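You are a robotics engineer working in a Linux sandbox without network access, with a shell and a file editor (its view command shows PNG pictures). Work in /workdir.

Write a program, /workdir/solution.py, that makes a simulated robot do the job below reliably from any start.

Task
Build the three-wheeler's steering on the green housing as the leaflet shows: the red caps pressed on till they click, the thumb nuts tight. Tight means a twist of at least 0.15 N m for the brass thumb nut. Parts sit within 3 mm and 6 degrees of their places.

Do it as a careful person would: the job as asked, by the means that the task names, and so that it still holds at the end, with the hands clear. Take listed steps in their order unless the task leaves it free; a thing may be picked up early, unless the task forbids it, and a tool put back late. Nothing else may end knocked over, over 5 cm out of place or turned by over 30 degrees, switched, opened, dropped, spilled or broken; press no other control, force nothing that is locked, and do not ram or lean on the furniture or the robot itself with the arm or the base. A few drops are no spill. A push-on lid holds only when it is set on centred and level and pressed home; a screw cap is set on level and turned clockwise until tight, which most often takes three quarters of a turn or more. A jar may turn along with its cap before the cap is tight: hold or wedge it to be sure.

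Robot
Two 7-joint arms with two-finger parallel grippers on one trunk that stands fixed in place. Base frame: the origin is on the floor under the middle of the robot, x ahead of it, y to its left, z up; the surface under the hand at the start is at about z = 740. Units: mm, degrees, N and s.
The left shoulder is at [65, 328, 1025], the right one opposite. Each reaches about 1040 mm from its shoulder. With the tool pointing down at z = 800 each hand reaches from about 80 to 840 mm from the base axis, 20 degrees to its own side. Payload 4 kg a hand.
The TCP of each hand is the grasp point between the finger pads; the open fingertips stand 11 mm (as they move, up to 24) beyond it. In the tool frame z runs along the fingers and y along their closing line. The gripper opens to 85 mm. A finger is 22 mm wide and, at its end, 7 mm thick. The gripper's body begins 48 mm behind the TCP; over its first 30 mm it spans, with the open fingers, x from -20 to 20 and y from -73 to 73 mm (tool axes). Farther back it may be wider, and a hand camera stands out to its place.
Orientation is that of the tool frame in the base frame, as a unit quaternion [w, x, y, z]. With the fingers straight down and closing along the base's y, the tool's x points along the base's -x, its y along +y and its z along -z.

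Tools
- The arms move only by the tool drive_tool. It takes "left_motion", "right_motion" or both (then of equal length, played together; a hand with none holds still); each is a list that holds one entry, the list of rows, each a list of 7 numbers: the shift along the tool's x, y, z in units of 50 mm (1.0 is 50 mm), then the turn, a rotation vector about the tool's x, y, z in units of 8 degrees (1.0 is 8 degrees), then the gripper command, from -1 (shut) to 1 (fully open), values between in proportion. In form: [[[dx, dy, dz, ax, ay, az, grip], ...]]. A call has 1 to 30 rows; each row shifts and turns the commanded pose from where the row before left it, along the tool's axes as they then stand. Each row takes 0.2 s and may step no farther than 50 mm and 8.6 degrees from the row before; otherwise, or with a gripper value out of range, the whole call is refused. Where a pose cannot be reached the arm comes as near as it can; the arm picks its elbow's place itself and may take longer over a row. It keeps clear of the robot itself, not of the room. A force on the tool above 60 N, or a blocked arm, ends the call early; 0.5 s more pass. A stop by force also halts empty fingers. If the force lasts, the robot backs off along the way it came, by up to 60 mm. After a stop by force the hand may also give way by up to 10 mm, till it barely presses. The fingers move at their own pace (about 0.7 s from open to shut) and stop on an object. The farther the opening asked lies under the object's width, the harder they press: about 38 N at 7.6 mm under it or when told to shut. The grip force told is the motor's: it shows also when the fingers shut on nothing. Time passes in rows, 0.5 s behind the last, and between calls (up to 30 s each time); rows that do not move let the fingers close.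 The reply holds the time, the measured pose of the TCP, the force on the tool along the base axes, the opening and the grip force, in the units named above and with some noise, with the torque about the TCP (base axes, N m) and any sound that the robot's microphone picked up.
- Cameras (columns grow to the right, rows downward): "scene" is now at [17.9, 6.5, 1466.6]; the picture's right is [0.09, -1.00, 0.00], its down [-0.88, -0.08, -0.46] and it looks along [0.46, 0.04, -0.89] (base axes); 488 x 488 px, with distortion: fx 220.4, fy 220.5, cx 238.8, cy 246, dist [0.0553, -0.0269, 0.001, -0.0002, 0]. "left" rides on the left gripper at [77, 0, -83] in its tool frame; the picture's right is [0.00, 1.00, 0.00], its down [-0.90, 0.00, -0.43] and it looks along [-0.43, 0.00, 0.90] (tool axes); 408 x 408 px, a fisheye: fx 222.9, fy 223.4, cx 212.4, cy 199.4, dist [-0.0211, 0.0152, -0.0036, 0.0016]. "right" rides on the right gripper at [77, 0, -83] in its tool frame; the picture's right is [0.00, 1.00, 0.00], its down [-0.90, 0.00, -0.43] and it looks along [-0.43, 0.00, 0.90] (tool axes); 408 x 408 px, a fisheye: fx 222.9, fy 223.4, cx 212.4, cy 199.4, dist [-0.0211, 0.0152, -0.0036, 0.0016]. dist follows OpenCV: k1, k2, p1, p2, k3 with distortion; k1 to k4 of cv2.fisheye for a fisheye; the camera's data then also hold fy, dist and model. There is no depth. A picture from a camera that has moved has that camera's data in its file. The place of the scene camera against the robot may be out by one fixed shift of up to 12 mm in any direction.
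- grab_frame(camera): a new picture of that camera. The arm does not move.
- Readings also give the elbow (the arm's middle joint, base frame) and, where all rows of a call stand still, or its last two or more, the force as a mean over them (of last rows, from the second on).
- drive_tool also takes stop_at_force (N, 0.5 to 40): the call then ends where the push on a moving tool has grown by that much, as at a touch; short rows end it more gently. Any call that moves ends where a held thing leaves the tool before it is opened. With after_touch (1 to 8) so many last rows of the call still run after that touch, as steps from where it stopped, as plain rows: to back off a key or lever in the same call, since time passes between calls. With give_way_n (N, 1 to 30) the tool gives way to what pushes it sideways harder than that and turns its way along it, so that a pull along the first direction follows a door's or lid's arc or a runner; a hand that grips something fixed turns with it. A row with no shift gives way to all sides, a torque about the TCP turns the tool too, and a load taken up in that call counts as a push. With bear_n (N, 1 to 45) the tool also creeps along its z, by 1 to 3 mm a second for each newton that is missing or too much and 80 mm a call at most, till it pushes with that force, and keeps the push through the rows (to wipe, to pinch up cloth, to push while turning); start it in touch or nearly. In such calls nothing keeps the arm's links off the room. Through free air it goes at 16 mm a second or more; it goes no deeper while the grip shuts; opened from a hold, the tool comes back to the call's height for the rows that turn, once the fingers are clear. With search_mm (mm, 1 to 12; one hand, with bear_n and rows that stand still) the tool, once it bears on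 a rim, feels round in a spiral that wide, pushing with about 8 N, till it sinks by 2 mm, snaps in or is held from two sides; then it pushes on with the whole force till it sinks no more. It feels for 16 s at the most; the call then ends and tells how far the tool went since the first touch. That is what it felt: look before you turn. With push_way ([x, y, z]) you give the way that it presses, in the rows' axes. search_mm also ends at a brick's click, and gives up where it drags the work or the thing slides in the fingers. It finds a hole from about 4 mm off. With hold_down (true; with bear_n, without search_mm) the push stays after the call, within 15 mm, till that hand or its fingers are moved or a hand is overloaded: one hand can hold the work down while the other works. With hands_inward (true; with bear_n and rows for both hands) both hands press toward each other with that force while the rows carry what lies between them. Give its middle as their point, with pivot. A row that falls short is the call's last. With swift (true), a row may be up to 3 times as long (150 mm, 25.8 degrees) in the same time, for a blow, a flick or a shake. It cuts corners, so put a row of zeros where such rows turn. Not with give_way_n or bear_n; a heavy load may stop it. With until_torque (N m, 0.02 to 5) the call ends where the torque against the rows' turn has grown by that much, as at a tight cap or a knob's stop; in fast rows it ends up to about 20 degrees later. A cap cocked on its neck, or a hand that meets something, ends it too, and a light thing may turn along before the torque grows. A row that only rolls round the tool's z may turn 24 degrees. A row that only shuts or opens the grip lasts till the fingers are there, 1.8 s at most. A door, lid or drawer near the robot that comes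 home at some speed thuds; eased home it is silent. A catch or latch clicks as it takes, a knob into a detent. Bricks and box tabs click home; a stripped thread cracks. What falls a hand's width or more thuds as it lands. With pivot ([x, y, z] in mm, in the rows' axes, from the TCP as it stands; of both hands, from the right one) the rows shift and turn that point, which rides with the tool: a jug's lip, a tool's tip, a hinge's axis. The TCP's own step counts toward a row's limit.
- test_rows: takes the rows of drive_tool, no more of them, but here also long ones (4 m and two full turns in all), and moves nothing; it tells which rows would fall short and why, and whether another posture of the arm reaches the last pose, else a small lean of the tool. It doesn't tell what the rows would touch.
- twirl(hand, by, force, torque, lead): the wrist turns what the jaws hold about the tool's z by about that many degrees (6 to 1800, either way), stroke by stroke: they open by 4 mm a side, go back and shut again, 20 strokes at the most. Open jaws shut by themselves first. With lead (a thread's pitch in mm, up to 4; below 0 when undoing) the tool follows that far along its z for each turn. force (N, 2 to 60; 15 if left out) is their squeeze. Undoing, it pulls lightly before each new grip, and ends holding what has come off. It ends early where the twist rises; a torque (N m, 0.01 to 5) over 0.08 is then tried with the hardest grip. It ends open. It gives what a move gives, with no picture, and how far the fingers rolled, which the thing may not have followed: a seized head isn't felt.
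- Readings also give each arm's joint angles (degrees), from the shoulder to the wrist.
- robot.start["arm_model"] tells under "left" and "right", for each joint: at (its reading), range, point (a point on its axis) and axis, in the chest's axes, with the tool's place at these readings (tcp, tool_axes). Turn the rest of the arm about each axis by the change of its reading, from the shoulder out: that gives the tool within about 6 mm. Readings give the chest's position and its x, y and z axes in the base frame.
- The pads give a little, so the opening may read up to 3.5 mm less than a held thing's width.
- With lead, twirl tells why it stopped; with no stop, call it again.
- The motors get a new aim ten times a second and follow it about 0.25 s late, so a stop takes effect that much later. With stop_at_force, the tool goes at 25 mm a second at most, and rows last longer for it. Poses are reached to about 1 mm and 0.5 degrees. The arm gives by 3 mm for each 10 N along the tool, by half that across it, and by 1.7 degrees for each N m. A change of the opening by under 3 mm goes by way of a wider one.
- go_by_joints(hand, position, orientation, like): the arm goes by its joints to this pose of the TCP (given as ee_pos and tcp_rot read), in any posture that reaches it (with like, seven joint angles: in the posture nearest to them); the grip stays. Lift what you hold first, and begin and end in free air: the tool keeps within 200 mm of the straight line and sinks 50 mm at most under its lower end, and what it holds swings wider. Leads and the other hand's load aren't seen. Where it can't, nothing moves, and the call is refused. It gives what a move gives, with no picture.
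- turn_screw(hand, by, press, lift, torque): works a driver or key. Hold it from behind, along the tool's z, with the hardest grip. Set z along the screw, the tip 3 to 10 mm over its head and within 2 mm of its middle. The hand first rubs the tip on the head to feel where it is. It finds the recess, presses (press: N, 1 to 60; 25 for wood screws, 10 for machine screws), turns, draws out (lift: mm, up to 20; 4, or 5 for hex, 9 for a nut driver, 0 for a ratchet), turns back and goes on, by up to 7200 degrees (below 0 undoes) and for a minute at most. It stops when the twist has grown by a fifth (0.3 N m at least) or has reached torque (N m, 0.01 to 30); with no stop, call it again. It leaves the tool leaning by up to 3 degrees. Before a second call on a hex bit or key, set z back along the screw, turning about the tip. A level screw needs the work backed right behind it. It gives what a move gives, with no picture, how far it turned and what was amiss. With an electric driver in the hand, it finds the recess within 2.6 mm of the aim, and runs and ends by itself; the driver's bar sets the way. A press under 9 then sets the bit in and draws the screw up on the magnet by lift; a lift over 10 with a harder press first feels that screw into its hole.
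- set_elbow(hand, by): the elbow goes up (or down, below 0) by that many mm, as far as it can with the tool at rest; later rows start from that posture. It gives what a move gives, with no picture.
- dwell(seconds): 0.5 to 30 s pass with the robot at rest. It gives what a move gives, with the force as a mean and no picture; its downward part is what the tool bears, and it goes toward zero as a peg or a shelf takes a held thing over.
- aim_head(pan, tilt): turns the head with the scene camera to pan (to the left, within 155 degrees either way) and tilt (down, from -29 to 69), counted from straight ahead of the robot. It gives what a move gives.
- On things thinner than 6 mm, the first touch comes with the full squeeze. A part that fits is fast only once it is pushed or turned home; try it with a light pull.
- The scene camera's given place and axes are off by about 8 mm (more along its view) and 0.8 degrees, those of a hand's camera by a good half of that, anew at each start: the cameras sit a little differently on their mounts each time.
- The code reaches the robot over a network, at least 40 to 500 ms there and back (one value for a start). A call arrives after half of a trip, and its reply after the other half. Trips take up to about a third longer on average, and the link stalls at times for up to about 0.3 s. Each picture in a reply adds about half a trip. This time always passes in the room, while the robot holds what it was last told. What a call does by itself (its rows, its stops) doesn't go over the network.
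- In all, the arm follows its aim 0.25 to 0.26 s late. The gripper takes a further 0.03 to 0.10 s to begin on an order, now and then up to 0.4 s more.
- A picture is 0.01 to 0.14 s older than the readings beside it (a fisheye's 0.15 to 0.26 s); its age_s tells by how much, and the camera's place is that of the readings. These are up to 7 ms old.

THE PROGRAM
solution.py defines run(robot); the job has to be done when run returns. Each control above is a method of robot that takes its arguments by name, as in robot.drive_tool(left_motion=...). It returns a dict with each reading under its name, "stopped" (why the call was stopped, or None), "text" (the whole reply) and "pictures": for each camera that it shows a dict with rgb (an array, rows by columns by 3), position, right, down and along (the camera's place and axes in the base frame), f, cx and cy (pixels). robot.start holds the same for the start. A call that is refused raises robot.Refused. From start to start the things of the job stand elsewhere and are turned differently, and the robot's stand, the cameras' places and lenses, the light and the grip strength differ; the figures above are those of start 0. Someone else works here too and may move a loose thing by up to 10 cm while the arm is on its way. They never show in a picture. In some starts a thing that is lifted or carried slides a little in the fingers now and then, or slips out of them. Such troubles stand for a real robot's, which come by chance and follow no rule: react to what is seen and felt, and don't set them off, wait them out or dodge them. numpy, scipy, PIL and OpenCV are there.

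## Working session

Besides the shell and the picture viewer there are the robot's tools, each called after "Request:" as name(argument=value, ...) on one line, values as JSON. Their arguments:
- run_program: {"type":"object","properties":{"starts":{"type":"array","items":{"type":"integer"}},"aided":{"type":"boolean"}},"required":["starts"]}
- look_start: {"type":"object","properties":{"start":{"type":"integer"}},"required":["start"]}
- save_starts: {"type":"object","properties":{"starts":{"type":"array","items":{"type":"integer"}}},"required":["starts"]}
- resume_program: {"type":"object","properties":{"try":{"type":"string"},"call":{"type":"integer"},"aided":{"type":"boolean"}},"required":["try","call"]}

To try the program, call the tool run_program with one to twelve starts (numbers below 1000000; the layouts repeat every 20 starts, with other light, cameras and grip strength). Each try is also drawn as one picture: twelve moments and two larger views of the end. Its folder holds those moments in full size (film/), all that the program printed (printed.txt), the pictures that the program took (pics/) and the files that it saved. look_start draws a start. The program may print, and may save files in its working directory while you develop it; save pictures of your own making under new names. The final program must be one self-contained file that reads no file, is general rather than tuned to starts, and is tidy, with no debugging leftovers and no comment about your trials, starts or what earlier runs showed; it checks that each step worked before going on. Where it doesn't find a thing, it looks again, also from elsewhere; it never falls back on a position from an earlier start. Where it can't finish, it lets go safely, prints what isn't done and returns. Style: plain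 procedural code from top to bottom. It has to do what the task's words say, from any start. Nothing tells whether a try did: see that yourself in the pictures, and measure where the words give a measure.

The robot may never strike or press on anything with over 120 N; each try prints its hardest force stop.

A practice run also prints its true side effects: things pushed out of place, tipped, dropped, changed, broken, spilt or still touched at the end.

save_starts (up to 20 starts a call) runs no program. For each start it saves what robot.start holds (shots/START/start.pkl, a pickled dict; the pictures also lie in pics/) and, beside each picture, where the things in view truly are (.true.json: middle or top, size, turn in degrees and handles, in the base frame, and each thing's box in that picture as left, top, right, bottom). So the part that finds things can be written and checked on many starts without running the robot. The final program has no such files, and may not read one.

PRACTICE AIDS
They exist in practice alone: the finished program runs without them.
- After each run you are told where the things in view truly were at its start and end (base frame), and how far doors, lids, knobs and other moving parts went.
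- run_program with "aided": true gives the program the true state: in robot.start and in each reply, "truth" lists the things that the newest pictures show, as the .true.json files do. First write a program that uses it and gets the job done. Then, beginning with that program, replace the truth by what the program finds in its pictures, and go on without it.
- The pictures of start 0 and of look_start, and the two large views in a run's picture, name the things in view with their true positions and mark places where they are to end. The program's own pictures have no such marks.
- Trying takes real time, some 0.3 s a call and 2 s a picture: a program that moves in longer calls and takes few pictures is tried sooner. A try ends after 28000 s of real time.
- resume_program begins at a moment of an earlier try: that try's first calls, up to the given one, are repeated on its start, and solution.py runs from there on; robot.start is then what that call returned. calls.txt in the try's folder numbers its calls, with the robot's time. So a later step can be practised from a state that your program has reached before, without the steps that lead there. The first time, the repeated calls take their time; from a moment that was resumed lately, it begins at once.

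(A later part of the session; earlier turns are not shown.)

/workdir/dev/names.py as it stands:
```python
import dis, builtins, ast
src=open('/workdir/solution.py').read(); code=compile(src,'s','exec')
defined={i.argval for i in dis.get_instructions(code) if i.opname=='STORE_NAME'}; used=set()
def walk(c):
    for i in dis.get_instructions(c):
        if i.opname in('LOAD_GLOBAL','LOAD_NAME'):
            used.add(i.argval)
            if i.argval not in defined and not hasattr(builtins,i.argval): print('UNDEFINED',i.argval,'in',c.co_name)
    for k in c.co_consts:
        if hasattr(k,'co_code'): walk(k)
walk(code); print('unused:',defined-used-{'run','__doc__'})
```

Request:
run_program(starts=[66,67,68,71,72,73,74,75,78,79,81,85], aided=true)

```text
start 66: the program ran to its end; ended at 3814 s after 1790 calls; force stops 0; side effects: none; picture: runs/024_start66/film.png
truly, at the start (base frame, mm): white nylon bush middle [516.0, 281.0, 762.0], turned -90.0 degrees; pink wheel knuckle middle [637.0, 421.0, 782.0], turned 18.0 degrees; yellow return block middle [676.0, 3.0, 760.0], turned 5.0 degrees; white nylon bush middle [516.0, -109.0, 762.0], turned -90.0 degrees; pink wheel knuckle middle [624.0, -179.0, 782.0], turned 81.0 degrees; yellow return block middle [678.0, 153.0, 760.0], turned -27.0 degrees; silver track rod middle [726.0, 191.0, 772.0], turned -90.0 degrees; blue clamp plate middle [726.0, -19.0, 766.0], turned -90.0 degrees; orange reflector middle [605.0, -23.0, 766.0], turned -138.0 degrees; red push-on cap middle [516.0, 341.0, 766.0], turned 90.0 degrees; brass thumb nut middle [516.0, 401.0, 766.0], turned 90.0 degrees; red push-on cap middle [516.0, -169.0, 766.0], turned 90.0 degrees; brass thumb nut middle [516.0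, -229.0, 766.0], turned 90.0 degrees; green steering housing middle [588.0, 86.0, 811.0], turned -90.0 degrees; steering board middle [616.0, 86.0, 776.0], turned -90.0 degrees
truly, at the end (base frame, mm): pink wheel knuckle middle [581.0, 178.0, 807.0], turned -89.0 degrees; yellow return block middle [537.0, 67.0, 800.0], turned 91.0 degrees; pink wheel knuckle middle [584.0, -7.0, 807.0], turned -88.0 degrees; yellow return block middle [536.0, 103.0, 800.0], turned 91.0 degrees; silver track rod middle [536.0, 85.0, 812.0], turned -90.0 degrees; blue clamp plate middle [587.0, 86.0, 825.0], turned -89.0 degrees; orange reflector middle [509.0, 85.0, 806.0], turned 90.0 degrees; red push-on cap middle [535.0, 154.0, 821.0], turned 94.0 degrees; brass thumb nut middle [586.0, 118.0, 835.0], turned -39.0 degrees; red push-on cap middle [537.0, 16.0, 821.0], turned -32.0 degrees; brass thumb nut middle [568.0, 52.0, 798.0], turned -156.0 degrees; green steering housing middle [588.0, 86.0, 811.0], turned -89.0 degrees; red towel middle [425.0, -659.0, 759.0], its own corners [[329.0, -710.0, 758.0], [354.0, -578.0, 743.0], [364.0, -581.0, 758.0], [449.0, -731.0, 781.0]], 29% lying open; steering board middle [616.0, 86.0, 776.0], turned -90.0 degrees
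Not fitted: nut

start 67: the program ran to its end; ended at 1988 s after 899 calls; force stops 0; side effects: none; picture: runs/024_start67/film.png
truly, at the start (base frame, mm): white nylon bush middle [516.0, 231.0, 762.0], turned -90.0 degrees; pink wheel knuckle middle [629.0, 496.0, 770.0], turned 145.0 degrees; yellow return block middle [707.0, 255.0, 760.0], turned 13.0 degrees; white nylon bush middle [516.0, -159.0, 762.0], turned -90.0 degrees; pink wheel knuckle middle [711.0, -316.0, 782.0], turned 73.0 degrees; yellow return block middle [637.0, -137.0, 760.0], turned -45.0 degrees; silver track rod middle [726.0, 141.0, 772.0], turned -90.0 degrees; blue clamp plate middle [726.0, -69.0, 766.0], turned -90.0 degrees; orange reflector middle [428.0, -280.0, 754.0], turned 7.0 degrees; red push-on cap middle [516.0, 291.0, 766.0], turned 90.0 degrees; brass thumb nut middle [516.0, 351.0, 766.0], turned 90.0 degrees; red push-on cap middle [516.0, -219.0, 766.0], turned 90.0 degrees; brass thumb nut middle [516.0, -279.0, 766.0], turned 90.0 degrees; green steering housing middle [587.0, 36.0, 811.0], turned -90.0 degrees; steering board middle [616.0, 36.0, 776.0], turned -90.0 degrees
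truly, at the end (base frame, mm): 
Not fitted: rod, cap, cap, plate, nut, nut

start 68: the program ran to its end; ended at 683 s after 390 calls; force stops 0; side effects: none; picture: runs/024_start68/film.png
truly, at the start (base frame, mm): white nylon bush middle [516.0, 281.0, 762.0], turned -90.0 degrees; pink wheel knuckle middle [646.0, 303.0, 782.0], turned -11.0 degrees; yellow return block middle [724.0, 446.0, 760.0], turned 115.0 degrees; white nylon bush middle [516.0, -109.0, 762.0], turned -90.0 degrees; pink wheel knuckle middle [768.0, -277.0, 776.0], turned 39.0 degrees; yellow return block middle [653.0, -28.0, 760.0], turned -16.0 degrees; silver track rod middle [727.0, 211.0, 770.0], turned 66.0 degrees; blue clamp plate middle [726.0, -19.0, 766.0], turned -90.0 degrees; orange reflector middle [497.0, 8.0, 766.0], turned -170.0 degrees; red push-on cap middle [516.0, 341.0, 766.0], turned 90.0 degrees; brass thumb nut middle [516.0, 401.0, 766.0], turned 90.0 degrees; red push-on cap middle [516.0, -169.0, 766.0], turned 90.0 degrees; brass thumb nut middle [516.0, -229.0, 766.0], turned 90.0 degrees; green steering housing middle [587.0, 86.0, 811.0], turned -90.0 degrees; steering board middle [616.0, 86.0, 776.0], turned -90.0 degrees; teal t-shirt middle [726.0, -438.0, 775.0], its own corners (two of the hem, then the upper outer ends) [[731.0, -357.0, 742.0], [749.0, -433.0, 741.0], [628.0, -454.0, 741.0], [799.0, -377.0, 743.0]], the middle of its top edge [674.0, -530.0, 742.0], 17% lying open
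truly, at the end (base frame, mm): white nylon bush middle [516.0, 281.0, 762.0], turned -90.0 degrees; pink wheel knuckle middle [646.0, 303.0, 782.0], turned -11.0 degrees; yellow return block middle [537.0, 104.0, 800.0], turned 90.0 degrees; white nylon bush middle [516.0, -109.0, 762.0], turned -90.0 degrees; pink wheel knuckle middle [768.0, -277.0, 776.0], turned 39.0 degrees; yellow return block middle [580.0, 14.0, 760.0], turned -7.0 degrees; silver track rod middle [727.0, 211.0, 770.0], turned 66.0 degrees; blue clamp plate middle [726.0, -19.0, 766.0], turned -90.0 degrees; orange reflector middle [509.0, 87.0, 806.0], turned -90.0 degrees; red push-on cap middle [516.0, 341.0, 766.0], turned 90.0 degrees; brass thumb nut middle [516.0, 401.0, 766.0], turned 90.0 degrees; red push-on cap middle [516.0, -169.0, 766.0], turned 90.0 degrees; brass thumb nut middle [516.0, -229.0, 766.0], turned 90.0 degrees; green steering housing middle [588.0, 86.0, 811.0], turned -90.0 degrees; red towel middle [425.0, -659.0, 759.0], its own corners [[329.0, -710.0, 758.0], [354.0, -578.0, 743.0], [364.0, -581.0, 758.0], [449.0, -730.0, 781.0]], 29% lying open; steering board middle [616.0, 86.0, 776.0], turned -90.0 degrees
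Not fitted: block, bush, bush, knuckle, knuckle, rod, cap, cap, plate, nut, nut

start 71: the program ran to its end; ended at 2124 s after 1084 calls; force stops 0; side effects: none; picture: runs/024_start71/film.png
truly, at the start (base frame, mm): white nylon bush middle [516.0, 231.0, 762.0], turned -90.0 degrees; pink wheel knuckle middle [763.0, 343.0, 781.0], turned -78.0 degrees; yellow return block middle [661.0, 308.0, 760.0], turned 162.0 degrees; white nylon bush middle [516.0, -159.0, 762.0], turned -90.0 degrees; pink wheel knuckle middle [376.0, -50.0, 770.0], turned 7.0 degrees; yellow return block middle [580.0, -343.0, 760.0], turned -177.0 degrees; silver track rod middle [650.0, 201.0, 769.0], turned -39.0 degrees; blue clamp plate middle [726.0, -69.0, 766.0], turned -90.0 degrees; orange reflector middle [517.0, -370.0, 743.0], turned 125.0 degrees; red push-on cap middle [516.0, 291.0, 766.0], turned 90.0 degrees; brass thumb nut middle [516.0, 351.0, 766.0], turned 90.0 degrees; red push-on cap middle [516.0, -219.0, 766.0], turned 90.0 degrees; brass thumb nut middle [516.0, -279.0, 766.0], turned 90.0 degrees; green steering housing middle [588.0, 36.0, 811.0], turned -90.0 degrees; steering board middle [616.0, 36.0, 776.0], turned -90.0 degrees
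truly, at the end (base frame, mm): pink wheel knuckle middle [583.0, 129.0, 807.0], turned -90.0 degrees; yellow return block middle [537.0, 55.0, 800.0], turned 90.0 degrees; pink wheel knuckle middle [583.0, -56.0, 807.0], turned -90.0 degrees; yellow return block middle [536.0, 18.0, 800.0], turned -89.0 degrees; silver track rod middle [603.0, 502.0, 750.0], turned 30.0 degrees; blue clamp plate middle [726.0, -69.0, 766.0], turned -90.0 degrees; orange reflector middle [509.0, 37.0, 806.0], turned -90.0 degrees; red push-on cap middle [516.0, 291.0, 766.0], turned 90.0 degrees; brass thumb nut middle [516.0, 351.0, 766.0], turned 90.0 degrees; red push-on cap middle [516.0, -219.0, 766.0], turned 90.0 degrees; brass thumb nut middle [516.0, -279.0, 766.0], turned 90.0 degrees; green steering housing middle [588.0, 36.0, 811.0], turned -90.0 degrees; red towel middle [425.0, -709.0, 759.0], its own corners [[329.0, -760.0, 758.0], [354.0, -628.0, 743.0], [364.0, -631.0, 758.0], [449.0, -781.0, 781.0]], 29% lying open
Not fitted: rod, cap, cap, plate, nut, nut

start 72: the program ran to its end; ended at 2559 s after 1155 calls; force stops 0; side effects: none; picture: runs/024_start72/film.png
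truly, at the start (base frame, mm): white nylon bush middle [516.0, 181.0, 762.0], turned -90.0 degrees; pink wheel knuckle middle [616.0, 159.0, 782.0], turned -57.0 degrees; yellow return block middle [509.0, 357.0, 760.0], turned 4.0 degrees; white nylon bush middle [516.0, -209.0, 762.0], turned -90.0 degrees; pink wheel knuckle middle [881.0, -252.0, 770.0], turned -32.0 degrees; yellow return block middle [678.0, -94.0, 760.0], turned -179.0 degrees; silver track rod middle [689.0, 339.0, 769.0], turned -124.0 degrees; blue clamp plate middle [726.0, -119.0, 766.0], turned -90.0 degrees; orange reflector middle [611.0, -320.0, 766.0], turned 178.0 degrees; red push-on cap middle [516.0, 241.0, 766.0], turned 90.0 degrees; brass thumb nut middle [516.0, 301.0, 766.0], turned 90.0 degrees; red push-on cap middle [516.0, -269.0, 766.0], turned 90.0 degrees; brass thumb nut middle [516.0, -329.0, 766.0], turned 90.0 degrees; green steering housing middle [588.0, -14.0, 811.0], turned -90.0 degrees; steering board middle [616.0, -14.0, 776.0], turned -90.0 degrees
truly, at the end (base frame, mm): pink wheel knuckle middle [583.0, 79.0, 807.0], turned -90.0 degrees; yellow return block middle [536.0, 5.0, 800.0], turned -90.0 degrees; pink wheel knuckle middle [581.0, -106.0, 807.0], turned -91.0 degrees; yellow return block middle [536.0, -32.0, 800.0], turned -90.0 degrees; silver track rod middle [536.0, -13.0, 813.0], turned -90.0 degrees; blue clamp plate middle [726.0, -119.0, 766.0], turned -90.0 degrees; orange reflector middle [509.0, -13.0, 806.0], turned 90.0 degrees; red push-on cap middle [536.0, 55.0, 821.0], turned -38.0 degrees; brass thumb nut middle [516.0, 301.0, 766.0], turned 90.0 degrees; red push-on cap middle [536.0, -120.0, 759.0], turned 0.0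 degrees; brass thumb nut middle [516.0, -329.0, 766.0], turned 90.0 degrees
Not fitted: cap, plate, nut, nut

start 73: the program ran to its end; ended at 3326 s after 1594 calls; force stops 0; side effects: none; picture: runs/024_start73/film.png
truly, at the start (base frame, mm): white nylon bush middle [566.0, 281.0, 762.0], turned -90.0 degrees; pink wheel knuckle middle [749.0, 411.0, 801.0], turned -26.0 degrees; yellow return block middle [611.0, -22.0, 760.0], turned -83.0 degrees; white nylon bush middle [566.0, -109.0, 762.0], turned -90.0 degrees; pink wheel knuckle middle [669.0, -368.0, 772.0], turned -99.0 degrees; yellow return block middle [502.0, -35.0, 748.0], turned -120.0 degrees; silver track rod middle [604.0, 271.0, 769.0], turned 92.0 degrees; blue clamp plate middle [776.0, -19.0, 766.0], turned -90.0 degrees; orange reflector middle [473.0, -115.0, 754.0], turned -74.0 degrees; red push-on cap middle [566.0, 341.0, 766.0], turned 90.0 degrees; brass thumb nut middle [566.0, 401.0, 766.0], turned 90.0 degrees; red push-on cap middle [566.0, -169.0, 766.0], turned 90.0 degrees; brass thumb nut middle [566.0, -229.0, 766.0], turned 90.0 degrees; green steering housing middle [638.0, 86.0, 811.0], turned -90.0 degrees; steering board middle [666.0, 86.0, 776.0], turned -90.0 degrees
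truly, at the end (base frame, mm): white nylon bush middle [637.0, 155.0, 794.0], turned -171.0 degrees; pink wheel knuckle middle [634.0, 179.0, 807.0], turned -91.0 degrees; yellow return block middle [587.0, 106.0, 800.0], turned 90.0 degrees; pink wheel knuckle middle [631.0, -5.0, 807.0], turned -93.0 degrees; yellow return block middle [586.0, 69.0, 800.0], turned -91.0 degrees; silver track rod middle [586.0, 89.0, 813.0], turned 89.0 degrees; blue clamp plate middle [776.0, -19.0, 766.0], turned -90.0 degrees; orange reflector middle [559.0, 87.0, 806.0], turned -90.0 degrees; red push-on cap middle [587.0, 156.0, 821.0], turned -81.0 degrees; brass thumb nut middle [566.0, 401.0, 766.0], turned 90.0 degrees; red push-on cap middle [608.0, 42.0, 798.0], turned -115.0 degrees; brass thumb nut middle [566.0, -229.0, 766.0], turned 90.0 degrees; red towel middle [475.0, -659.0, 759.0], its own corners [[379.0, -710.0, 758.0], [404.0, -578.0, 743.0], [414.0, -581.0, 758.0], [499.0, -731.0, 781.0]], 29% lying open; green steering housing middle [638.0, 87.0, 811.0], turned -91.0 degrees
Not fitted: cap, plate, nut, nut

start 74: the program ran to its end; ended at 2496 s after 1309 calls; force stops 0; side effects: none; picture: runs/024_start74/film.png
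truly, at the start (base frame, mm): white nylon bush middle [516.0, 181.0, 762.0], turned -90.0 degrees; pink wheel knuckle middle [744.0, 341.0, 777.0], turned -180.0 degrees; yellow return block middle [435.0, -84.0, 748.0], turned -8.0 degrees; white nylon bush middle [516.0, -209.0, 762.0], turned -90.0 degrees; pink wheel knuckle middle [649.0, -263.0, 793.0], turned 178.0 degrees; yellow return block middle [694.0, -402.0, 755.0], turned -57.0 degrees; silver track rod middle [726.0, 91.0, 772.0], turned -90.0 degrees; blue clamp plate middle [726.0, -119.0, 766.0], turned -90.0 degrees; orange reflector middle [790.0, -317.0, 754.0], turned -2.0 degrees; red push-on cap middle [516.0, 241.0, 766.0], turned 90.0 degrees; brass thumb nut middle [516.0, 301.0, 766.0], turned 90.0 degrees; red push-on cap middle [516.0, -269.0, 766.0], turned 90.0 degrees; brass thumb nut middle [516.0, -329.0, 766.0], turned 90.0 degrees; green steering housing middle [588.0, -14.0, 811.0], turned -90.0 degrees; steering board middle [616.0, -14.0, 776.0], turned -90.0 degrees
truly, at the end (base frame, mm): pink wheel knuckle middle [466.0, 72.0, 801.0], turned -6.0 degrees; yellow return block middle [534.0, 102.0, 790.0], turned -15.0 degrees; pink wheel knuckle middle [588.0, 203.0, 807.0], turned 39.0 degrees; yellow return block middle [581.0, 115.0, 788.0], turned -125.0 degrees; silver track rod middle [518.0, 86.0, 811.0], turned 61.0 degrees; blue clamp plate middle [726.0, -119.0, 766.0], turned -90.0 degrees; orange reflector middle [505.0, -12.0, 791.0], turned 90.0 degrees; red push-on cap middle [369.0, 142.0, 747.0], turned 40.0 degrees; brass thumb nut middle [516.0, 301.0, 766.0], turned 90.0 degrees; red push-on cap middle [516.0, -269.0, 766.0], turned 90.0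 degrees; brass thumb nut middle [516.0, -329.0, 766.0], turned 90.0 degrees; green steering housing middle [528.0, 130.0, 795.0], turned 55.0 degrees
Not fitted: reflector, knuckle, knuckle, rod, cap, cap, plate, nut, nut

start 75: the program ran to its end; ended at 1488 s after 741 calls; force stops 0; side effects: none; picture: runs/024_start75/film.png
truly, at the start (base frame, mm): white nylon bush middle [516.0, 231.0, 762.0], turned -90.0 degrees; pink wheel knuckle middle [746.0, 395.0, 777.0], turned -96.0 degrees; yellow return block middle [589.0, 369.0, 760.0], turned -141.0 degrees; white nylon bush middle [516.0, -159.0, 762.0], turned -90.0 degrees; pink wheel knuckle middle [702.0, -301.0, 782.0], turned 101.0 degrees; yellow return block middle [498.0, -375.0, 748.0], turned 9.0 degrees; silver track rod middle [726.0, 141.0, 772.0], turned -90.0 degrees; blue clamp plate middle [726.0, -69.0, 766.0], turned -90.0 degrees; orange reflector middle [759.0, -191.0, 766.0], turned -177.0 degrees; red push-on cap middle [516.0, 291.0, 766.0], turned 90.0 degrees; brass thumb nut middle [516.0, 351.0, 766.0], turned 90.0 degrees; red push-on cap middle [516.0, -219.0, 766.0], turned 90.0 degrees; brass thumb nut middle [516.0, -279.0, 766.0], turned 90.0 degrees; green steering housing middle [587.0, 36.0, 811.0], turned -90.0 degrees; steering board middle [616.0, 36.0, 776.0], turned -90.0 degrees
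truly, at the end (base frame, mm): pink wheel knuckle middle [582.0, 128.0, 807.0], turned -89.0 degrees; yellow return block middle [536.0, 53.0, 800.0], turned -90.0 degrees; white nylon bush middle [586.0, -33.0, 794.0], turned -27.0 degrees; pink wheel knuckle middle [583.0, -57.0, 807.0], turned -90.0 degrees; yellow return block middle [537.0, 17.0, 800.0], turned 90.0 degrees; silver track rod middle [536.0, 35.0, 815.0], turned -90.0 degrees; blue clamp plate middle [726.0, -69.0, 766.0], turned -90.0 degrees; orange reflector middle [508.0, 35.0, 806.0], turned -90.0 degrees; red push-on cap middle [516.0, 291.0, 766.0], turned 90.0 degrees; brass thumb nut middle [516.0, 351.0, 766.0], turned 90.0 degrees; red push-on cap middle [516.0, -219.0, 766.0], turned 90.0 degrees; brass thumb nut middle [516.0, -279.0, 766.0], turned 90.0 degrees; green steering housing middle [588.0, 36.0, 811.0], turned -90.0 degrees; red towel middle [425.0, -709.0, 759.0], its own corners [[329.0, -760.0, 758.0], [354.0, -628.0, 743.0], [364.0, -631.0, 758.0], [449.0, -780.0, 781.0]], 29% lying open
Not fitted: block, block, rod, cap, cap, plate, nut, nut

start 78: the program ran to its end; ended at 1856 s after 931 calls; force stops 0; side effects: none; picture: runs/024_start78/film.png
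truly, at the start (base frame, mm): white nylon bush middle [516.0, 181.0, 762.0], turned -90.0 degrees; pink wheel knuckle middle [785.0, 396.0, 773.0], turned 84.0 degrees; yellow return block middle [488.0, -102.0, 760.0], turned -176.0 degrees; white nylon bush middle [516.0, -209.0, 762.0], turned -90.0 degrees; pink wheel knuckle middle [614.0, -285.0, 782.0], turned 175.0 degrees; yellow return block middle [662.0, -200.0, 760.0], turned 167.0 degrees; silver track rod middle [724.0, 61.0, 772.0], turned 91.0 degrees; blue clamp plate middle [726.0, -119.0, 766.0], turned -90.0 degrees; orange reflector middle [549.0, -131.0, 766.0], turned 127.0 degrees; red push-on cap middle [516.0, 241.0, 766.0], turned 90.0 degrees; brass thumb nut middle [516.0, 301.0, 766.0], turned 90.0 degrees; red push-on cap middle [516.0, -269.0, 766.0], turned 90.0 degrees; brass thumb nut middle [516.0, -329.0, 766.0], turned 90.0 degrees; green steering housing middle [588.0, -14.0, 811.0], turned -90.0 degrees; steering board middle [616.0, -14.0, 776.0], turned -90.0 degrees
truly, at the end (base frame, mm): pink wheel knuckle middle [582.0, 78.0, 807.0], turned -88.0 degrees; yellow return block middle [537.0, 4.0, 800.0], turned 90.0 degrees; pink wheel knuckle middle [583.0, -107.0, 807.0], turned -89.0 degrees; yellow return block middle [537.0, -33.0, 800.0], turned 90.0 degrees; silver track rod middle [536.0, -16.0, 812.0], turned 90.0 degrees; blue clamp plate middle [726.0, -119.0, 766.0], turned -90.0 degrees; orange reflector middle [509.0, -14.0, 806.0], turned 90.0 degrees; red push-on cap middle [536.0, 52.0, 821.0], turned 56.0 degrees; brass thumb nut middle [516.0, 301.0, 766.0], turned 90.0 degrees; red push-on cap middle [517.0, -91.0, 758.0], turned -177.0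 degrees; brass thumb nut middle [516.0, -329.0, 766.0], turned 90.0 degrees
Not fitted: cap, plate, nut, nut

start 79: the program ran to its end; ended at 1445 s after 674 calls; force stops 0; side effects: none; picture: runs/024_start79/film.png
truly, at the start (base frame, mm): white nylon bush middle [516.0, 231.0, 762.0], turned -90.0 degrees; pink wheel knuckle middle [664.0, 485.0, 770.0], turned -41.0 degrees; yellow return block middle [484.0, 186.0, 760.0], turned -88.0 degrees; white nylon bush middle [516.0, -159.0, 762.0], turned -90.0 degrees; pink wheel knuckle middle [803.0, -341.0, 772.0], turned 109.0 degrees; yellow return block middle [527.0, -366.0, 748.0], turned -124.0 degrees; silver track rod middle [726.0, 141.0, 772.0], turned -90.0 degrees; blue clamp plate middle [726.0, -69.0, 766.0], turned -90.0 degrees; orange reflector middle [417.0, -243.0, 754.0], turned 70.0 degrees; red push-on cap middle [516.0, 291.0, 766.0], turned 90.0 degrees; brass thumb nut middle [516.0, 351.0, 766.0], turned 90.0 degrees; red push-on cap middle [516.0, -219.0, 766.0], turned 90.0 degrees; brass thumb nut middle [516.0, -279.0, 766.0], turned 90.0 degrees; green steering housing middle [588.0, 36.0, 811.0], turned -90.0 degrees; steering board middle [616.0, 36.0, 776.0], turned -90.0 degrees
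truly, at the end (base frame, mm): white nylon bush middle [585.0, 103.0, 794.0], turned 169.0 degrees; pink wheel knuckle middle [373.0, 29.0, 775.0], turned -7.0 degrees; yellow return block middle [536.0, 53.0, 800.0], turned -89.0 degrees; white nylon bush middle [587.0, -33.0, 794.0], turned -30.0 degrees; pink wheel knuckle middle [803.0, -341.0, 772.0], turned 109.0 degrees; yellow return block middle [536.0, 16.0, 800.0], turned -90.0 degrees; silver track rod middle [726.0, 141.0, 772.0], turned -90.0 degrees; blue clamp plate middle [726.0, -69.0, 766.0], turned -90.0 degrees; orange reflector middle [508.0, 35.0, 806.0], turned 91.0 degrees; red push-on cap middle [517.0, 291.0, 766.0], turned 88.0 degrees; brass thumb nut middle [516.0, 351.0, 766.0], turned 90.0 degrees; red push-on cap middle [516.0, -219.0, 766.0], turned 90.0 degrees; brass thumb nut middle [516.0, -279.0, 766.0], turned 90.0 degrees; green steering housing middle [587.0, 35.0, 811.0], turned -89.0 degrees; red towel middle [425.0, -709.0, 759.0], its own corners [[329.0, -760.0, 758.0], [354.0, -628.0, 743.0], [364.0, -631.0, 758.0], [449.0, -781.0, 781.0]], 29% lying open
Not fitted: knuckle, knuckle, rod, cap, cap, plate, nut, nut

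start 81: the program ran to its end; ended at 1982 s after 919 calls; force stops 0; side effects: none; picture: runs/024_start81/film.png
truly, at the start (base frame, mm): white nylon bush middle [616.0, 231.0, 762.0], turned -90.0 degrees; pink wheel knuckle middle [560.0, 181.0, 777.0], turned -11.0 degrees; yellow return block middle [637.0, -68.0, 760.0], turned -149.0 degrees; white nylon bush middle [616.0, -159.0, 762.0], turned -90.0 degrees; pink wheel knuckle middle [701.0, -278.0, 782.0], turned 12.0 degrees; yellow return block middle [518.0, -259.0, 748.0], turned -56.0 degrees; silver track rod middle [826.0, 141.0, 772.0], turned -90.0 degrees; blue clamp plate middle [826.0, -69.0, 766.0], turned -90.0 degrees; orange reflector middle [700.0, -178.0, 766.0], turned -179.0 degrees; red push-on cap middle [616.0, 291.0, 766.0], turned 90.0 degrees; brass thumb nut middle [616.0, 351.0, 766.0], turned 90.0 degrees; red push-on cap middle [616.0, -219.0, 766.0], turned 90.0 degrees; brass thumb nut middle [616.0, -279.0, 766.0], turned 90.0 degrees; green steering housing middle [688.0, 36.0, 811.0], turned -90.0 degrees
truly, at the end (base frame, mm): pink wheel knuckle middle [687.0, 128.0, 807.0], turned -100.0 degrees; yellow return block middle [637.0, 53.0, 800.0], turned 90.0 degrees; pink wheel knuckle middle [684.0, -57.0, 807.0], turned -88.0 degrees; yellow return block middle [636.0, 17.0, 800.0], turned -91.0 degrees; silver track rod middle [670.0, 23.0, 810.0], turned 89.0 degrees; blue clamp plate middle [826.0, -69.0, 766.0], turned -90.0 degrees; orange reflector middle [609.0, 35.0, 806.0], turned 90.0 degrees; red push-on cap middle [616.0, 291.0, 766.0], turned 90.0 degrees; brass thumb nut middle [616.0, 351.0, 766.0], turned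 90.0 degrees; red push-on cap middle [616.0, -219.0, 766.0], turned 90.0 degrees; brass thumb nut middle [616.0, -279.0, 766.0], turned 90.0 degrees
Not fitted: rod, cap, cap, plate, nut, nut

start 85: the program ran to its end; ended at 2083 s after 1016 calls; force stops 0; side effects: none; picture: runs/024_start85/film.png
truly, at the start (base frame, mm): white nylon bush middle [516.0, 231.0, 762.0], turned -90.0 degrees; pink wheel knuckle middle [701.0, 503.0, 770.0], turned 65.0 degrees; yellow return block middle [478.0, 195.0, 760.0], turned 24.0 degrees; white nylon bush middle [516.0, -159.0, 762.0], turned -90.0 degrees; pink wheel knuckle middle [881.0, -199.0, 777.0], turned 90.0 degrees; yellow return block middle [664.0, 147.0, 760.0], turned -102.0 degrees; silver track rod middle [655.0, 252.0, 769.0], turned 2.0 degrees; blue clamp plate middle [726.0, -69.0, 766.0], turned -90.0 degrees; orange reflector middle [658.0, -14.0, 766.0], turned -85.0 degrees; red push-on cap middle [516.0, 291.0, 766.0], turned 90.0 degrees; brass thumb nut middle [516.0, 351.0, 766.0], turned 90.0 degrees; red push-on cap middle [516.0, -219.0, 766.0], turned 90.0 degrees; brass thumb nut middle [516.0, -279.0, 766.0], turned 90.0 degrees; green steering housing middle [587.0, 36.0, 811.0], turned -90.0 degrees; steering board middle [616.0, 36.0, 776.0], turned -90.0 degrees
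truly, at the end (base frame, mm): pink wheel knuckle middle [583.0, 129.0, 807.0], turned -93.0 degrees; yellow return block middle [536.0, 54.0, 800.0], turned 90.0 degrees; white nylon bush middle [586.0, -32.0, 794.0], turned -10.0 degrees; pink wheel knuckle middle [582.0, -56.0, 807.0], turned -91.0 degrees; yellow return block middle [536.0, 20.0, 801.0], turned -90.0 degrees; silver track rod middle [624.0, 109.0, 806.0], turned 33.0 degrees; blue clamp plate middle [726.0, -69.0, 766.0], turned -90.0 degrees; orange reflector middle [508.0, 36.0, 806.0], turned -90.0 degrees; red push-on cap middle [516.0, 291.0, 766.0], turned 90.0 degrees; brass thumb nut middle [516.0, 351.0, 766.0], turned 90.0 degrees; red push-on cap middle [516.0, -219.0, 766.0], turned 90.0 degrees; brass thumb nut middle [516.0, -279.0, 766.0], turned 90.0 degrees; green steering housing middle [587.0, 36.0, 811.0], turned -90.0 degrees; red towel middle [425.0, -709.0, 759.0], its own corners [[329.0, -760.0, 758.0], [354.0, -628.0, 743.0], [364.0, -631.0, 758.0], [449.0, -780.0, 781.0]], 29% lying open
Not fitted: rod, cap, cap, plate, nut, nut
```

```bash
cd /workdir; cat > dev/drops.py <<'E'
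import sys,re,glob
for d in sorted(glob.glob('/workdir/runs/'+sys.argv[1])):
    L=[re.sub(' +',' ',l.strip()) for l in open(d+'/log.txt')]; out=[]
    for i,l in enumerate(L):
        if 'TEST: drop' in l:
            name=l.split()[4]; ev=''; land=None
            for m in L[i+1:]:
                if 'TEST: drop' in m or 'checkpoint' in m: break
                if 'END' in m: ev+='!FAIL'
                for k,c in (('=====','.'),('NO PLAN','P'),('NOT FOUND','F'),('DOUBT','D'),('CLEAR','C'),('SEARCH','s'),('makeshift True','m'),('EXCEPTION','X')): ev+=c*(k in m)
                if land is None and '.' in ev and f'? {name}' in m and 'truth' in m: land=[round(float(x)) for x in re.search(r'truth \[(.*?)\]',m).group(1).split()],m.split('tilt')[-1].split()[0]
            out.append(f"{name[:3]}{l.split()[1]}"+(f"{land}" if len(ev)>3 else '').replace(' ','')+ev[:14]+('~!' if 'FAIL' in ev else ''))
    print(d[-7:],' '.join(out))
E
python3 dev/drops.py '024*'; grep -h "ASTRAY" runs/024*/log.txt | sed 's/  */ /g' | cut -c1-260 | head
```

```text
start66 ref#71.. blo#170. bus#272.s rod#478([93,47,-30],'106').sm......m.... rod#922.ss cap#1040. cap#1078. cap#1146. cap#1184([-93,-71,-33],'90').m... pla#1349. nut#1415... nut#1505.m. nut#1609... nut#1695([-18,-34,6],'0').P.P.P.P.P.P.P~!
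start67 blo#109.s bus#236. rod#438([99,81,-22],'180')..m...........~!
start68 ref#69.s
start71 blo#159. rod#386([93,166,-30],'106').m............ rod#975([95,357,-32],'99')..!FAIL~!
start72 blo#149. rod#476([-29,192,-30],'106').m.. rod#560([-270,172,-42],'106').... cap#725.. cap#791.s cap#873. cap#908([-50,-106,-33],'87').P.P.P.P.P.P.P~!
start73 ref#64... rod#481([-157,-31,-37],'123').m......... rod#763([-32,68,30],'73').ssssF.ssssF.s cap#1139. cap#1174.. cap#1288.. cap#1355([-28,-44,6],'180').P.P.P.P.P.P.P~!
start74 ref#66.. blo#176. bus#289. rod#472. rod#503. cap#588. cap#631NoneDDDD.ssssF.sss~!
start75 bus#214. bus#294. rod#447. rod#480NoneDD.ssssF.ssssF~!
start78 ref#89.. blo#189. rod#504. rod#537. cap#611. cap#649.. cap#765([-70,-77,-34],'180').P.P.P.P.P.P.P~!
start79 bus#175. knu#345([-204,260,-17],'90').............!~!
start81 blo#139. bus#214. rod#387([81,54,-7],'23').m.m. rod#471([-24,-21,18],'41').ssm.m.m.m.m.m~!
start85 blo#147. bus#227. knu#508. rod#580. rod#618None.ssssF.ssssF.s~!
 1562.9 #849 ASTRAY: [ 2.5 -4.9 -8.9 -1.2 0.4 -0.3] 28 [ -18.1 28. -1.6 110.1 -20. 28.1 -133. ] time: 1562.9
 1760.3 #961 ASTRAY: [ 3.3 -6.7 -8. -1.3 0.6 -0.7] 28 [ -15. 28.4 -6. 109.4 -15.6 28.1 -136.7] time: 1760.3
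 1071.3 #528 ASTRAY: [ -1. 2.8 136.9 0.3 -1.3 3.5] 37 [-20.3 50.6 -5.1 35.9 -0.8 117.4 -13.3] time: 1071.3
```

```bash
cd /workdir; ls; wc -l src/*; cat build.sh
```

```text
build.sh
crop.py
dev
mont.py
pics
runs
shots
solution.py
src
src_015
src_017
src_018
src_022
src_023
start0
tab.py
  228 src/p1_shapes.py
  203 src/p2_parts.py
  243 src/p3_motion.py
  322 src/p4_vision.py
  274 src/p5_find.py
  158 src/p6_plan.py
  360 src/p7_handle.py
  151 src/p8_job.py
 1939 total
#!/bin/bash
# build.sh        -> development build with logging; build.sh final -> clean program
cd /workdir
if [ "$1" = final ]; then cat src/p*.py | grep -v '#D$' > solution.py; else cat src/p*.py dev/log.py $2 > solution.py; fi
python3 -m py_compile solution.py && wc -l solution.py; python3 dev/names.py; rm -rf __pycache__
```

```bash
cd /workdir; cat src/p8*; 
```

```text
# ---------------------------------------------------------------- the job

COCKED = {"knuckle": 2.5, "plate": 0.6}
HELD_BY = {"block": "cap", "bush": "cap", "knuckle": "cap", "rod": "cap", "plate": "nut"}


def carry_out(part, move, aside=False):
    """Pick the part and take it where the move leads; True if it was fitted."""
    arm, grasp = move.arm, move.grasp
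    note("MOVE", arm.name, grasp.width, grasp.kind, "cost", move.cost, "stand", round(angle(move.begun.pose, grasp.pose)), "tool", (move.pose @ grasp.pose)[:3, 2], "rest", None if move.rest is None else (move.rest[:3, 3], move.rest[2, :3]))  #D
    if not pick(part, move):
        return False
    if lift(part, arm):
        measure_hold(part, take_view(arm))
        cocked = opening_of(arm) > grasp.width + COCKED.get(part.name, 1.8)
        if cocked or distance(inverse(part.hold), grasp.pose) > 4 or angle(inverse(part.hold), grasp.pose) > 8:
            move = replan(part, arm, grasp, aside or cocked)
            note("REPLAN", cocked, move and (move.cost, move.rest is None))  #D
        if move and move.rest is None:
            part.hold = part.hold @ inverse(move.turn)
            if insert(part, arm):
                return True
            grasp.cost += 2
            move = holding(arm) and replan(part, arm, grasp, True)
    if holding(arm):
        put_down(part, arm, move)
    if arm.opening == 0:
        note("LOST")  #D
        carried(part, arm)
        let_go(arm, 30)
    return False


def loose_parts(but):
    return [part for part in state.parts if part is not but and part.pose is not None and not part.fitted]


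def put_aside(part):
    """Move a loose part to free ground; False if no hand can get at it."""
    move = locate(part) and plan(part, aside=True)
    if move:
        carry_out(part, move, aside=True)
    return bool(move)


def make_room(part):
    """Move the nearest loose part out of the way of one that no hand can get at."""
    for other in sorted(loose_parts(part), key=lambda other: gap(other.solid, other.pose, part.solid, part.pose))[:2]:
        if gap(other.solid, other.pose, part.solid, part.pose) < 80 and put_aside(other):
            return


def clear_place(part):
    """Take a loose part away that lies where this one is to go."""
    for other in loose_parts(part):
        if gap(part.solid, state.housing @ part.goal, other.solid, other.pose, part.entry * Z) < 1:
            note("CLEAR:", other.name)  #D
            put_aside(other)


def is_fast(part):
    """Whether the part has been clicked or screwed on, or is held in its place by one that has."""
    return part.fast or any(other.fitted for other in named(HELD_BY.get(part.name)))


def attempt(part):
    """Find the part and make its next move; False if nothing could be tried."""
    note("=====", part.name, part.goal[1, 3])  #D
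    reseat_housing()
    clear_place(part)
    if not locate(part):
        note("NOT FOUND")  #D
        return False
    compare(part)  #D
    off = distance(part.pose, state.housing @ part.goal)
    if is_fast(part) and off < 10:
        part.fitted = off < 3
        return part.fitted
    move = plan(part)
    if not move:
        note("NO PLAN")  #D
        make_room(part)
        return True
    inserted = carry_out(part, move)
    if inserted or move.rest is None:
        check_work(part, inserted)
        compare(part)  #D
    return True


def free_hands():
    """Set down whatever a hand still holds, and take both hands away."""
    for arm in sorted(state.arms.values(), key=lambda one: -distance(one.aim, one.home)):
        arm.aim = tool_pose(arm)
        if holding(arm):
            feel(arm, (TABLE_Z - arm.aim[2, 3]) * Z, 3, 2)
            let_go(arm, opening_of(arm) + 8)
        travel(arm, arm.home)


def build():
    """Work on the first part that is not yet fitted, until all are or one has had its share of tries."""
    while not all(part.fitted for part in state.parts):
        part = next(part for part in state.parts if not part.fitted)
        if not part.tries: checkpoint(part)  #D
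        if len(part.tries) == 16 or part.tries.count(False) == 3:
            return
        try:
            part.tries.append(attempt(part))
        except (state.robot.Refused, ValueError, cv2.error) as trouble:
            print("A step had to be broken off:", trouble)
            note("EXCEPTION", __import__("traceback").format_exc())  #D
            part.tries.append(True)
            free_hands()


def take_stock():
    """Find the housing, calibrate both hand cameras on it and note where all parts lie."""
    for arm in state.arms.values():
        set_posture(arm, arm.home)
    place = spot_housing()
    if place is None:
        return False
    state.cloth = [solid_of(box(-400, 400, -600, 600, TABLE_Z, 55))]
    views = []
    for arm in state.arms.values():
        set_board(arm, pose_of(place))
    for arm in state.arms.values():
        own = calibrate(arm) or calibrate(arm)
        note("board", arm.board[:3, 3], turn_vector(arm.board[:3, :3]), arm.lens, turn_vector(arm.lens_turn), arm.tint)  #D
        if not own:
            return False
        views += own
    state.cloth = spot_cloth(views)
    survey(state.parts, views)
    [compare(part) for part in state.parts]  #D
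    return True


def run(robot):
    wake(robot)
    try:
        if take_stock():
            build()
        else:
            print("The green housing was not found.")
        free_hands()
    except robot.Refused as refusal:
        print("The robot refused a move:", refusal)
    missing = [part.name for part in state.parts if not part.fitted]
    print("Not fitted: " + ", ".join(missing) if missing else "The steering is built.")
```

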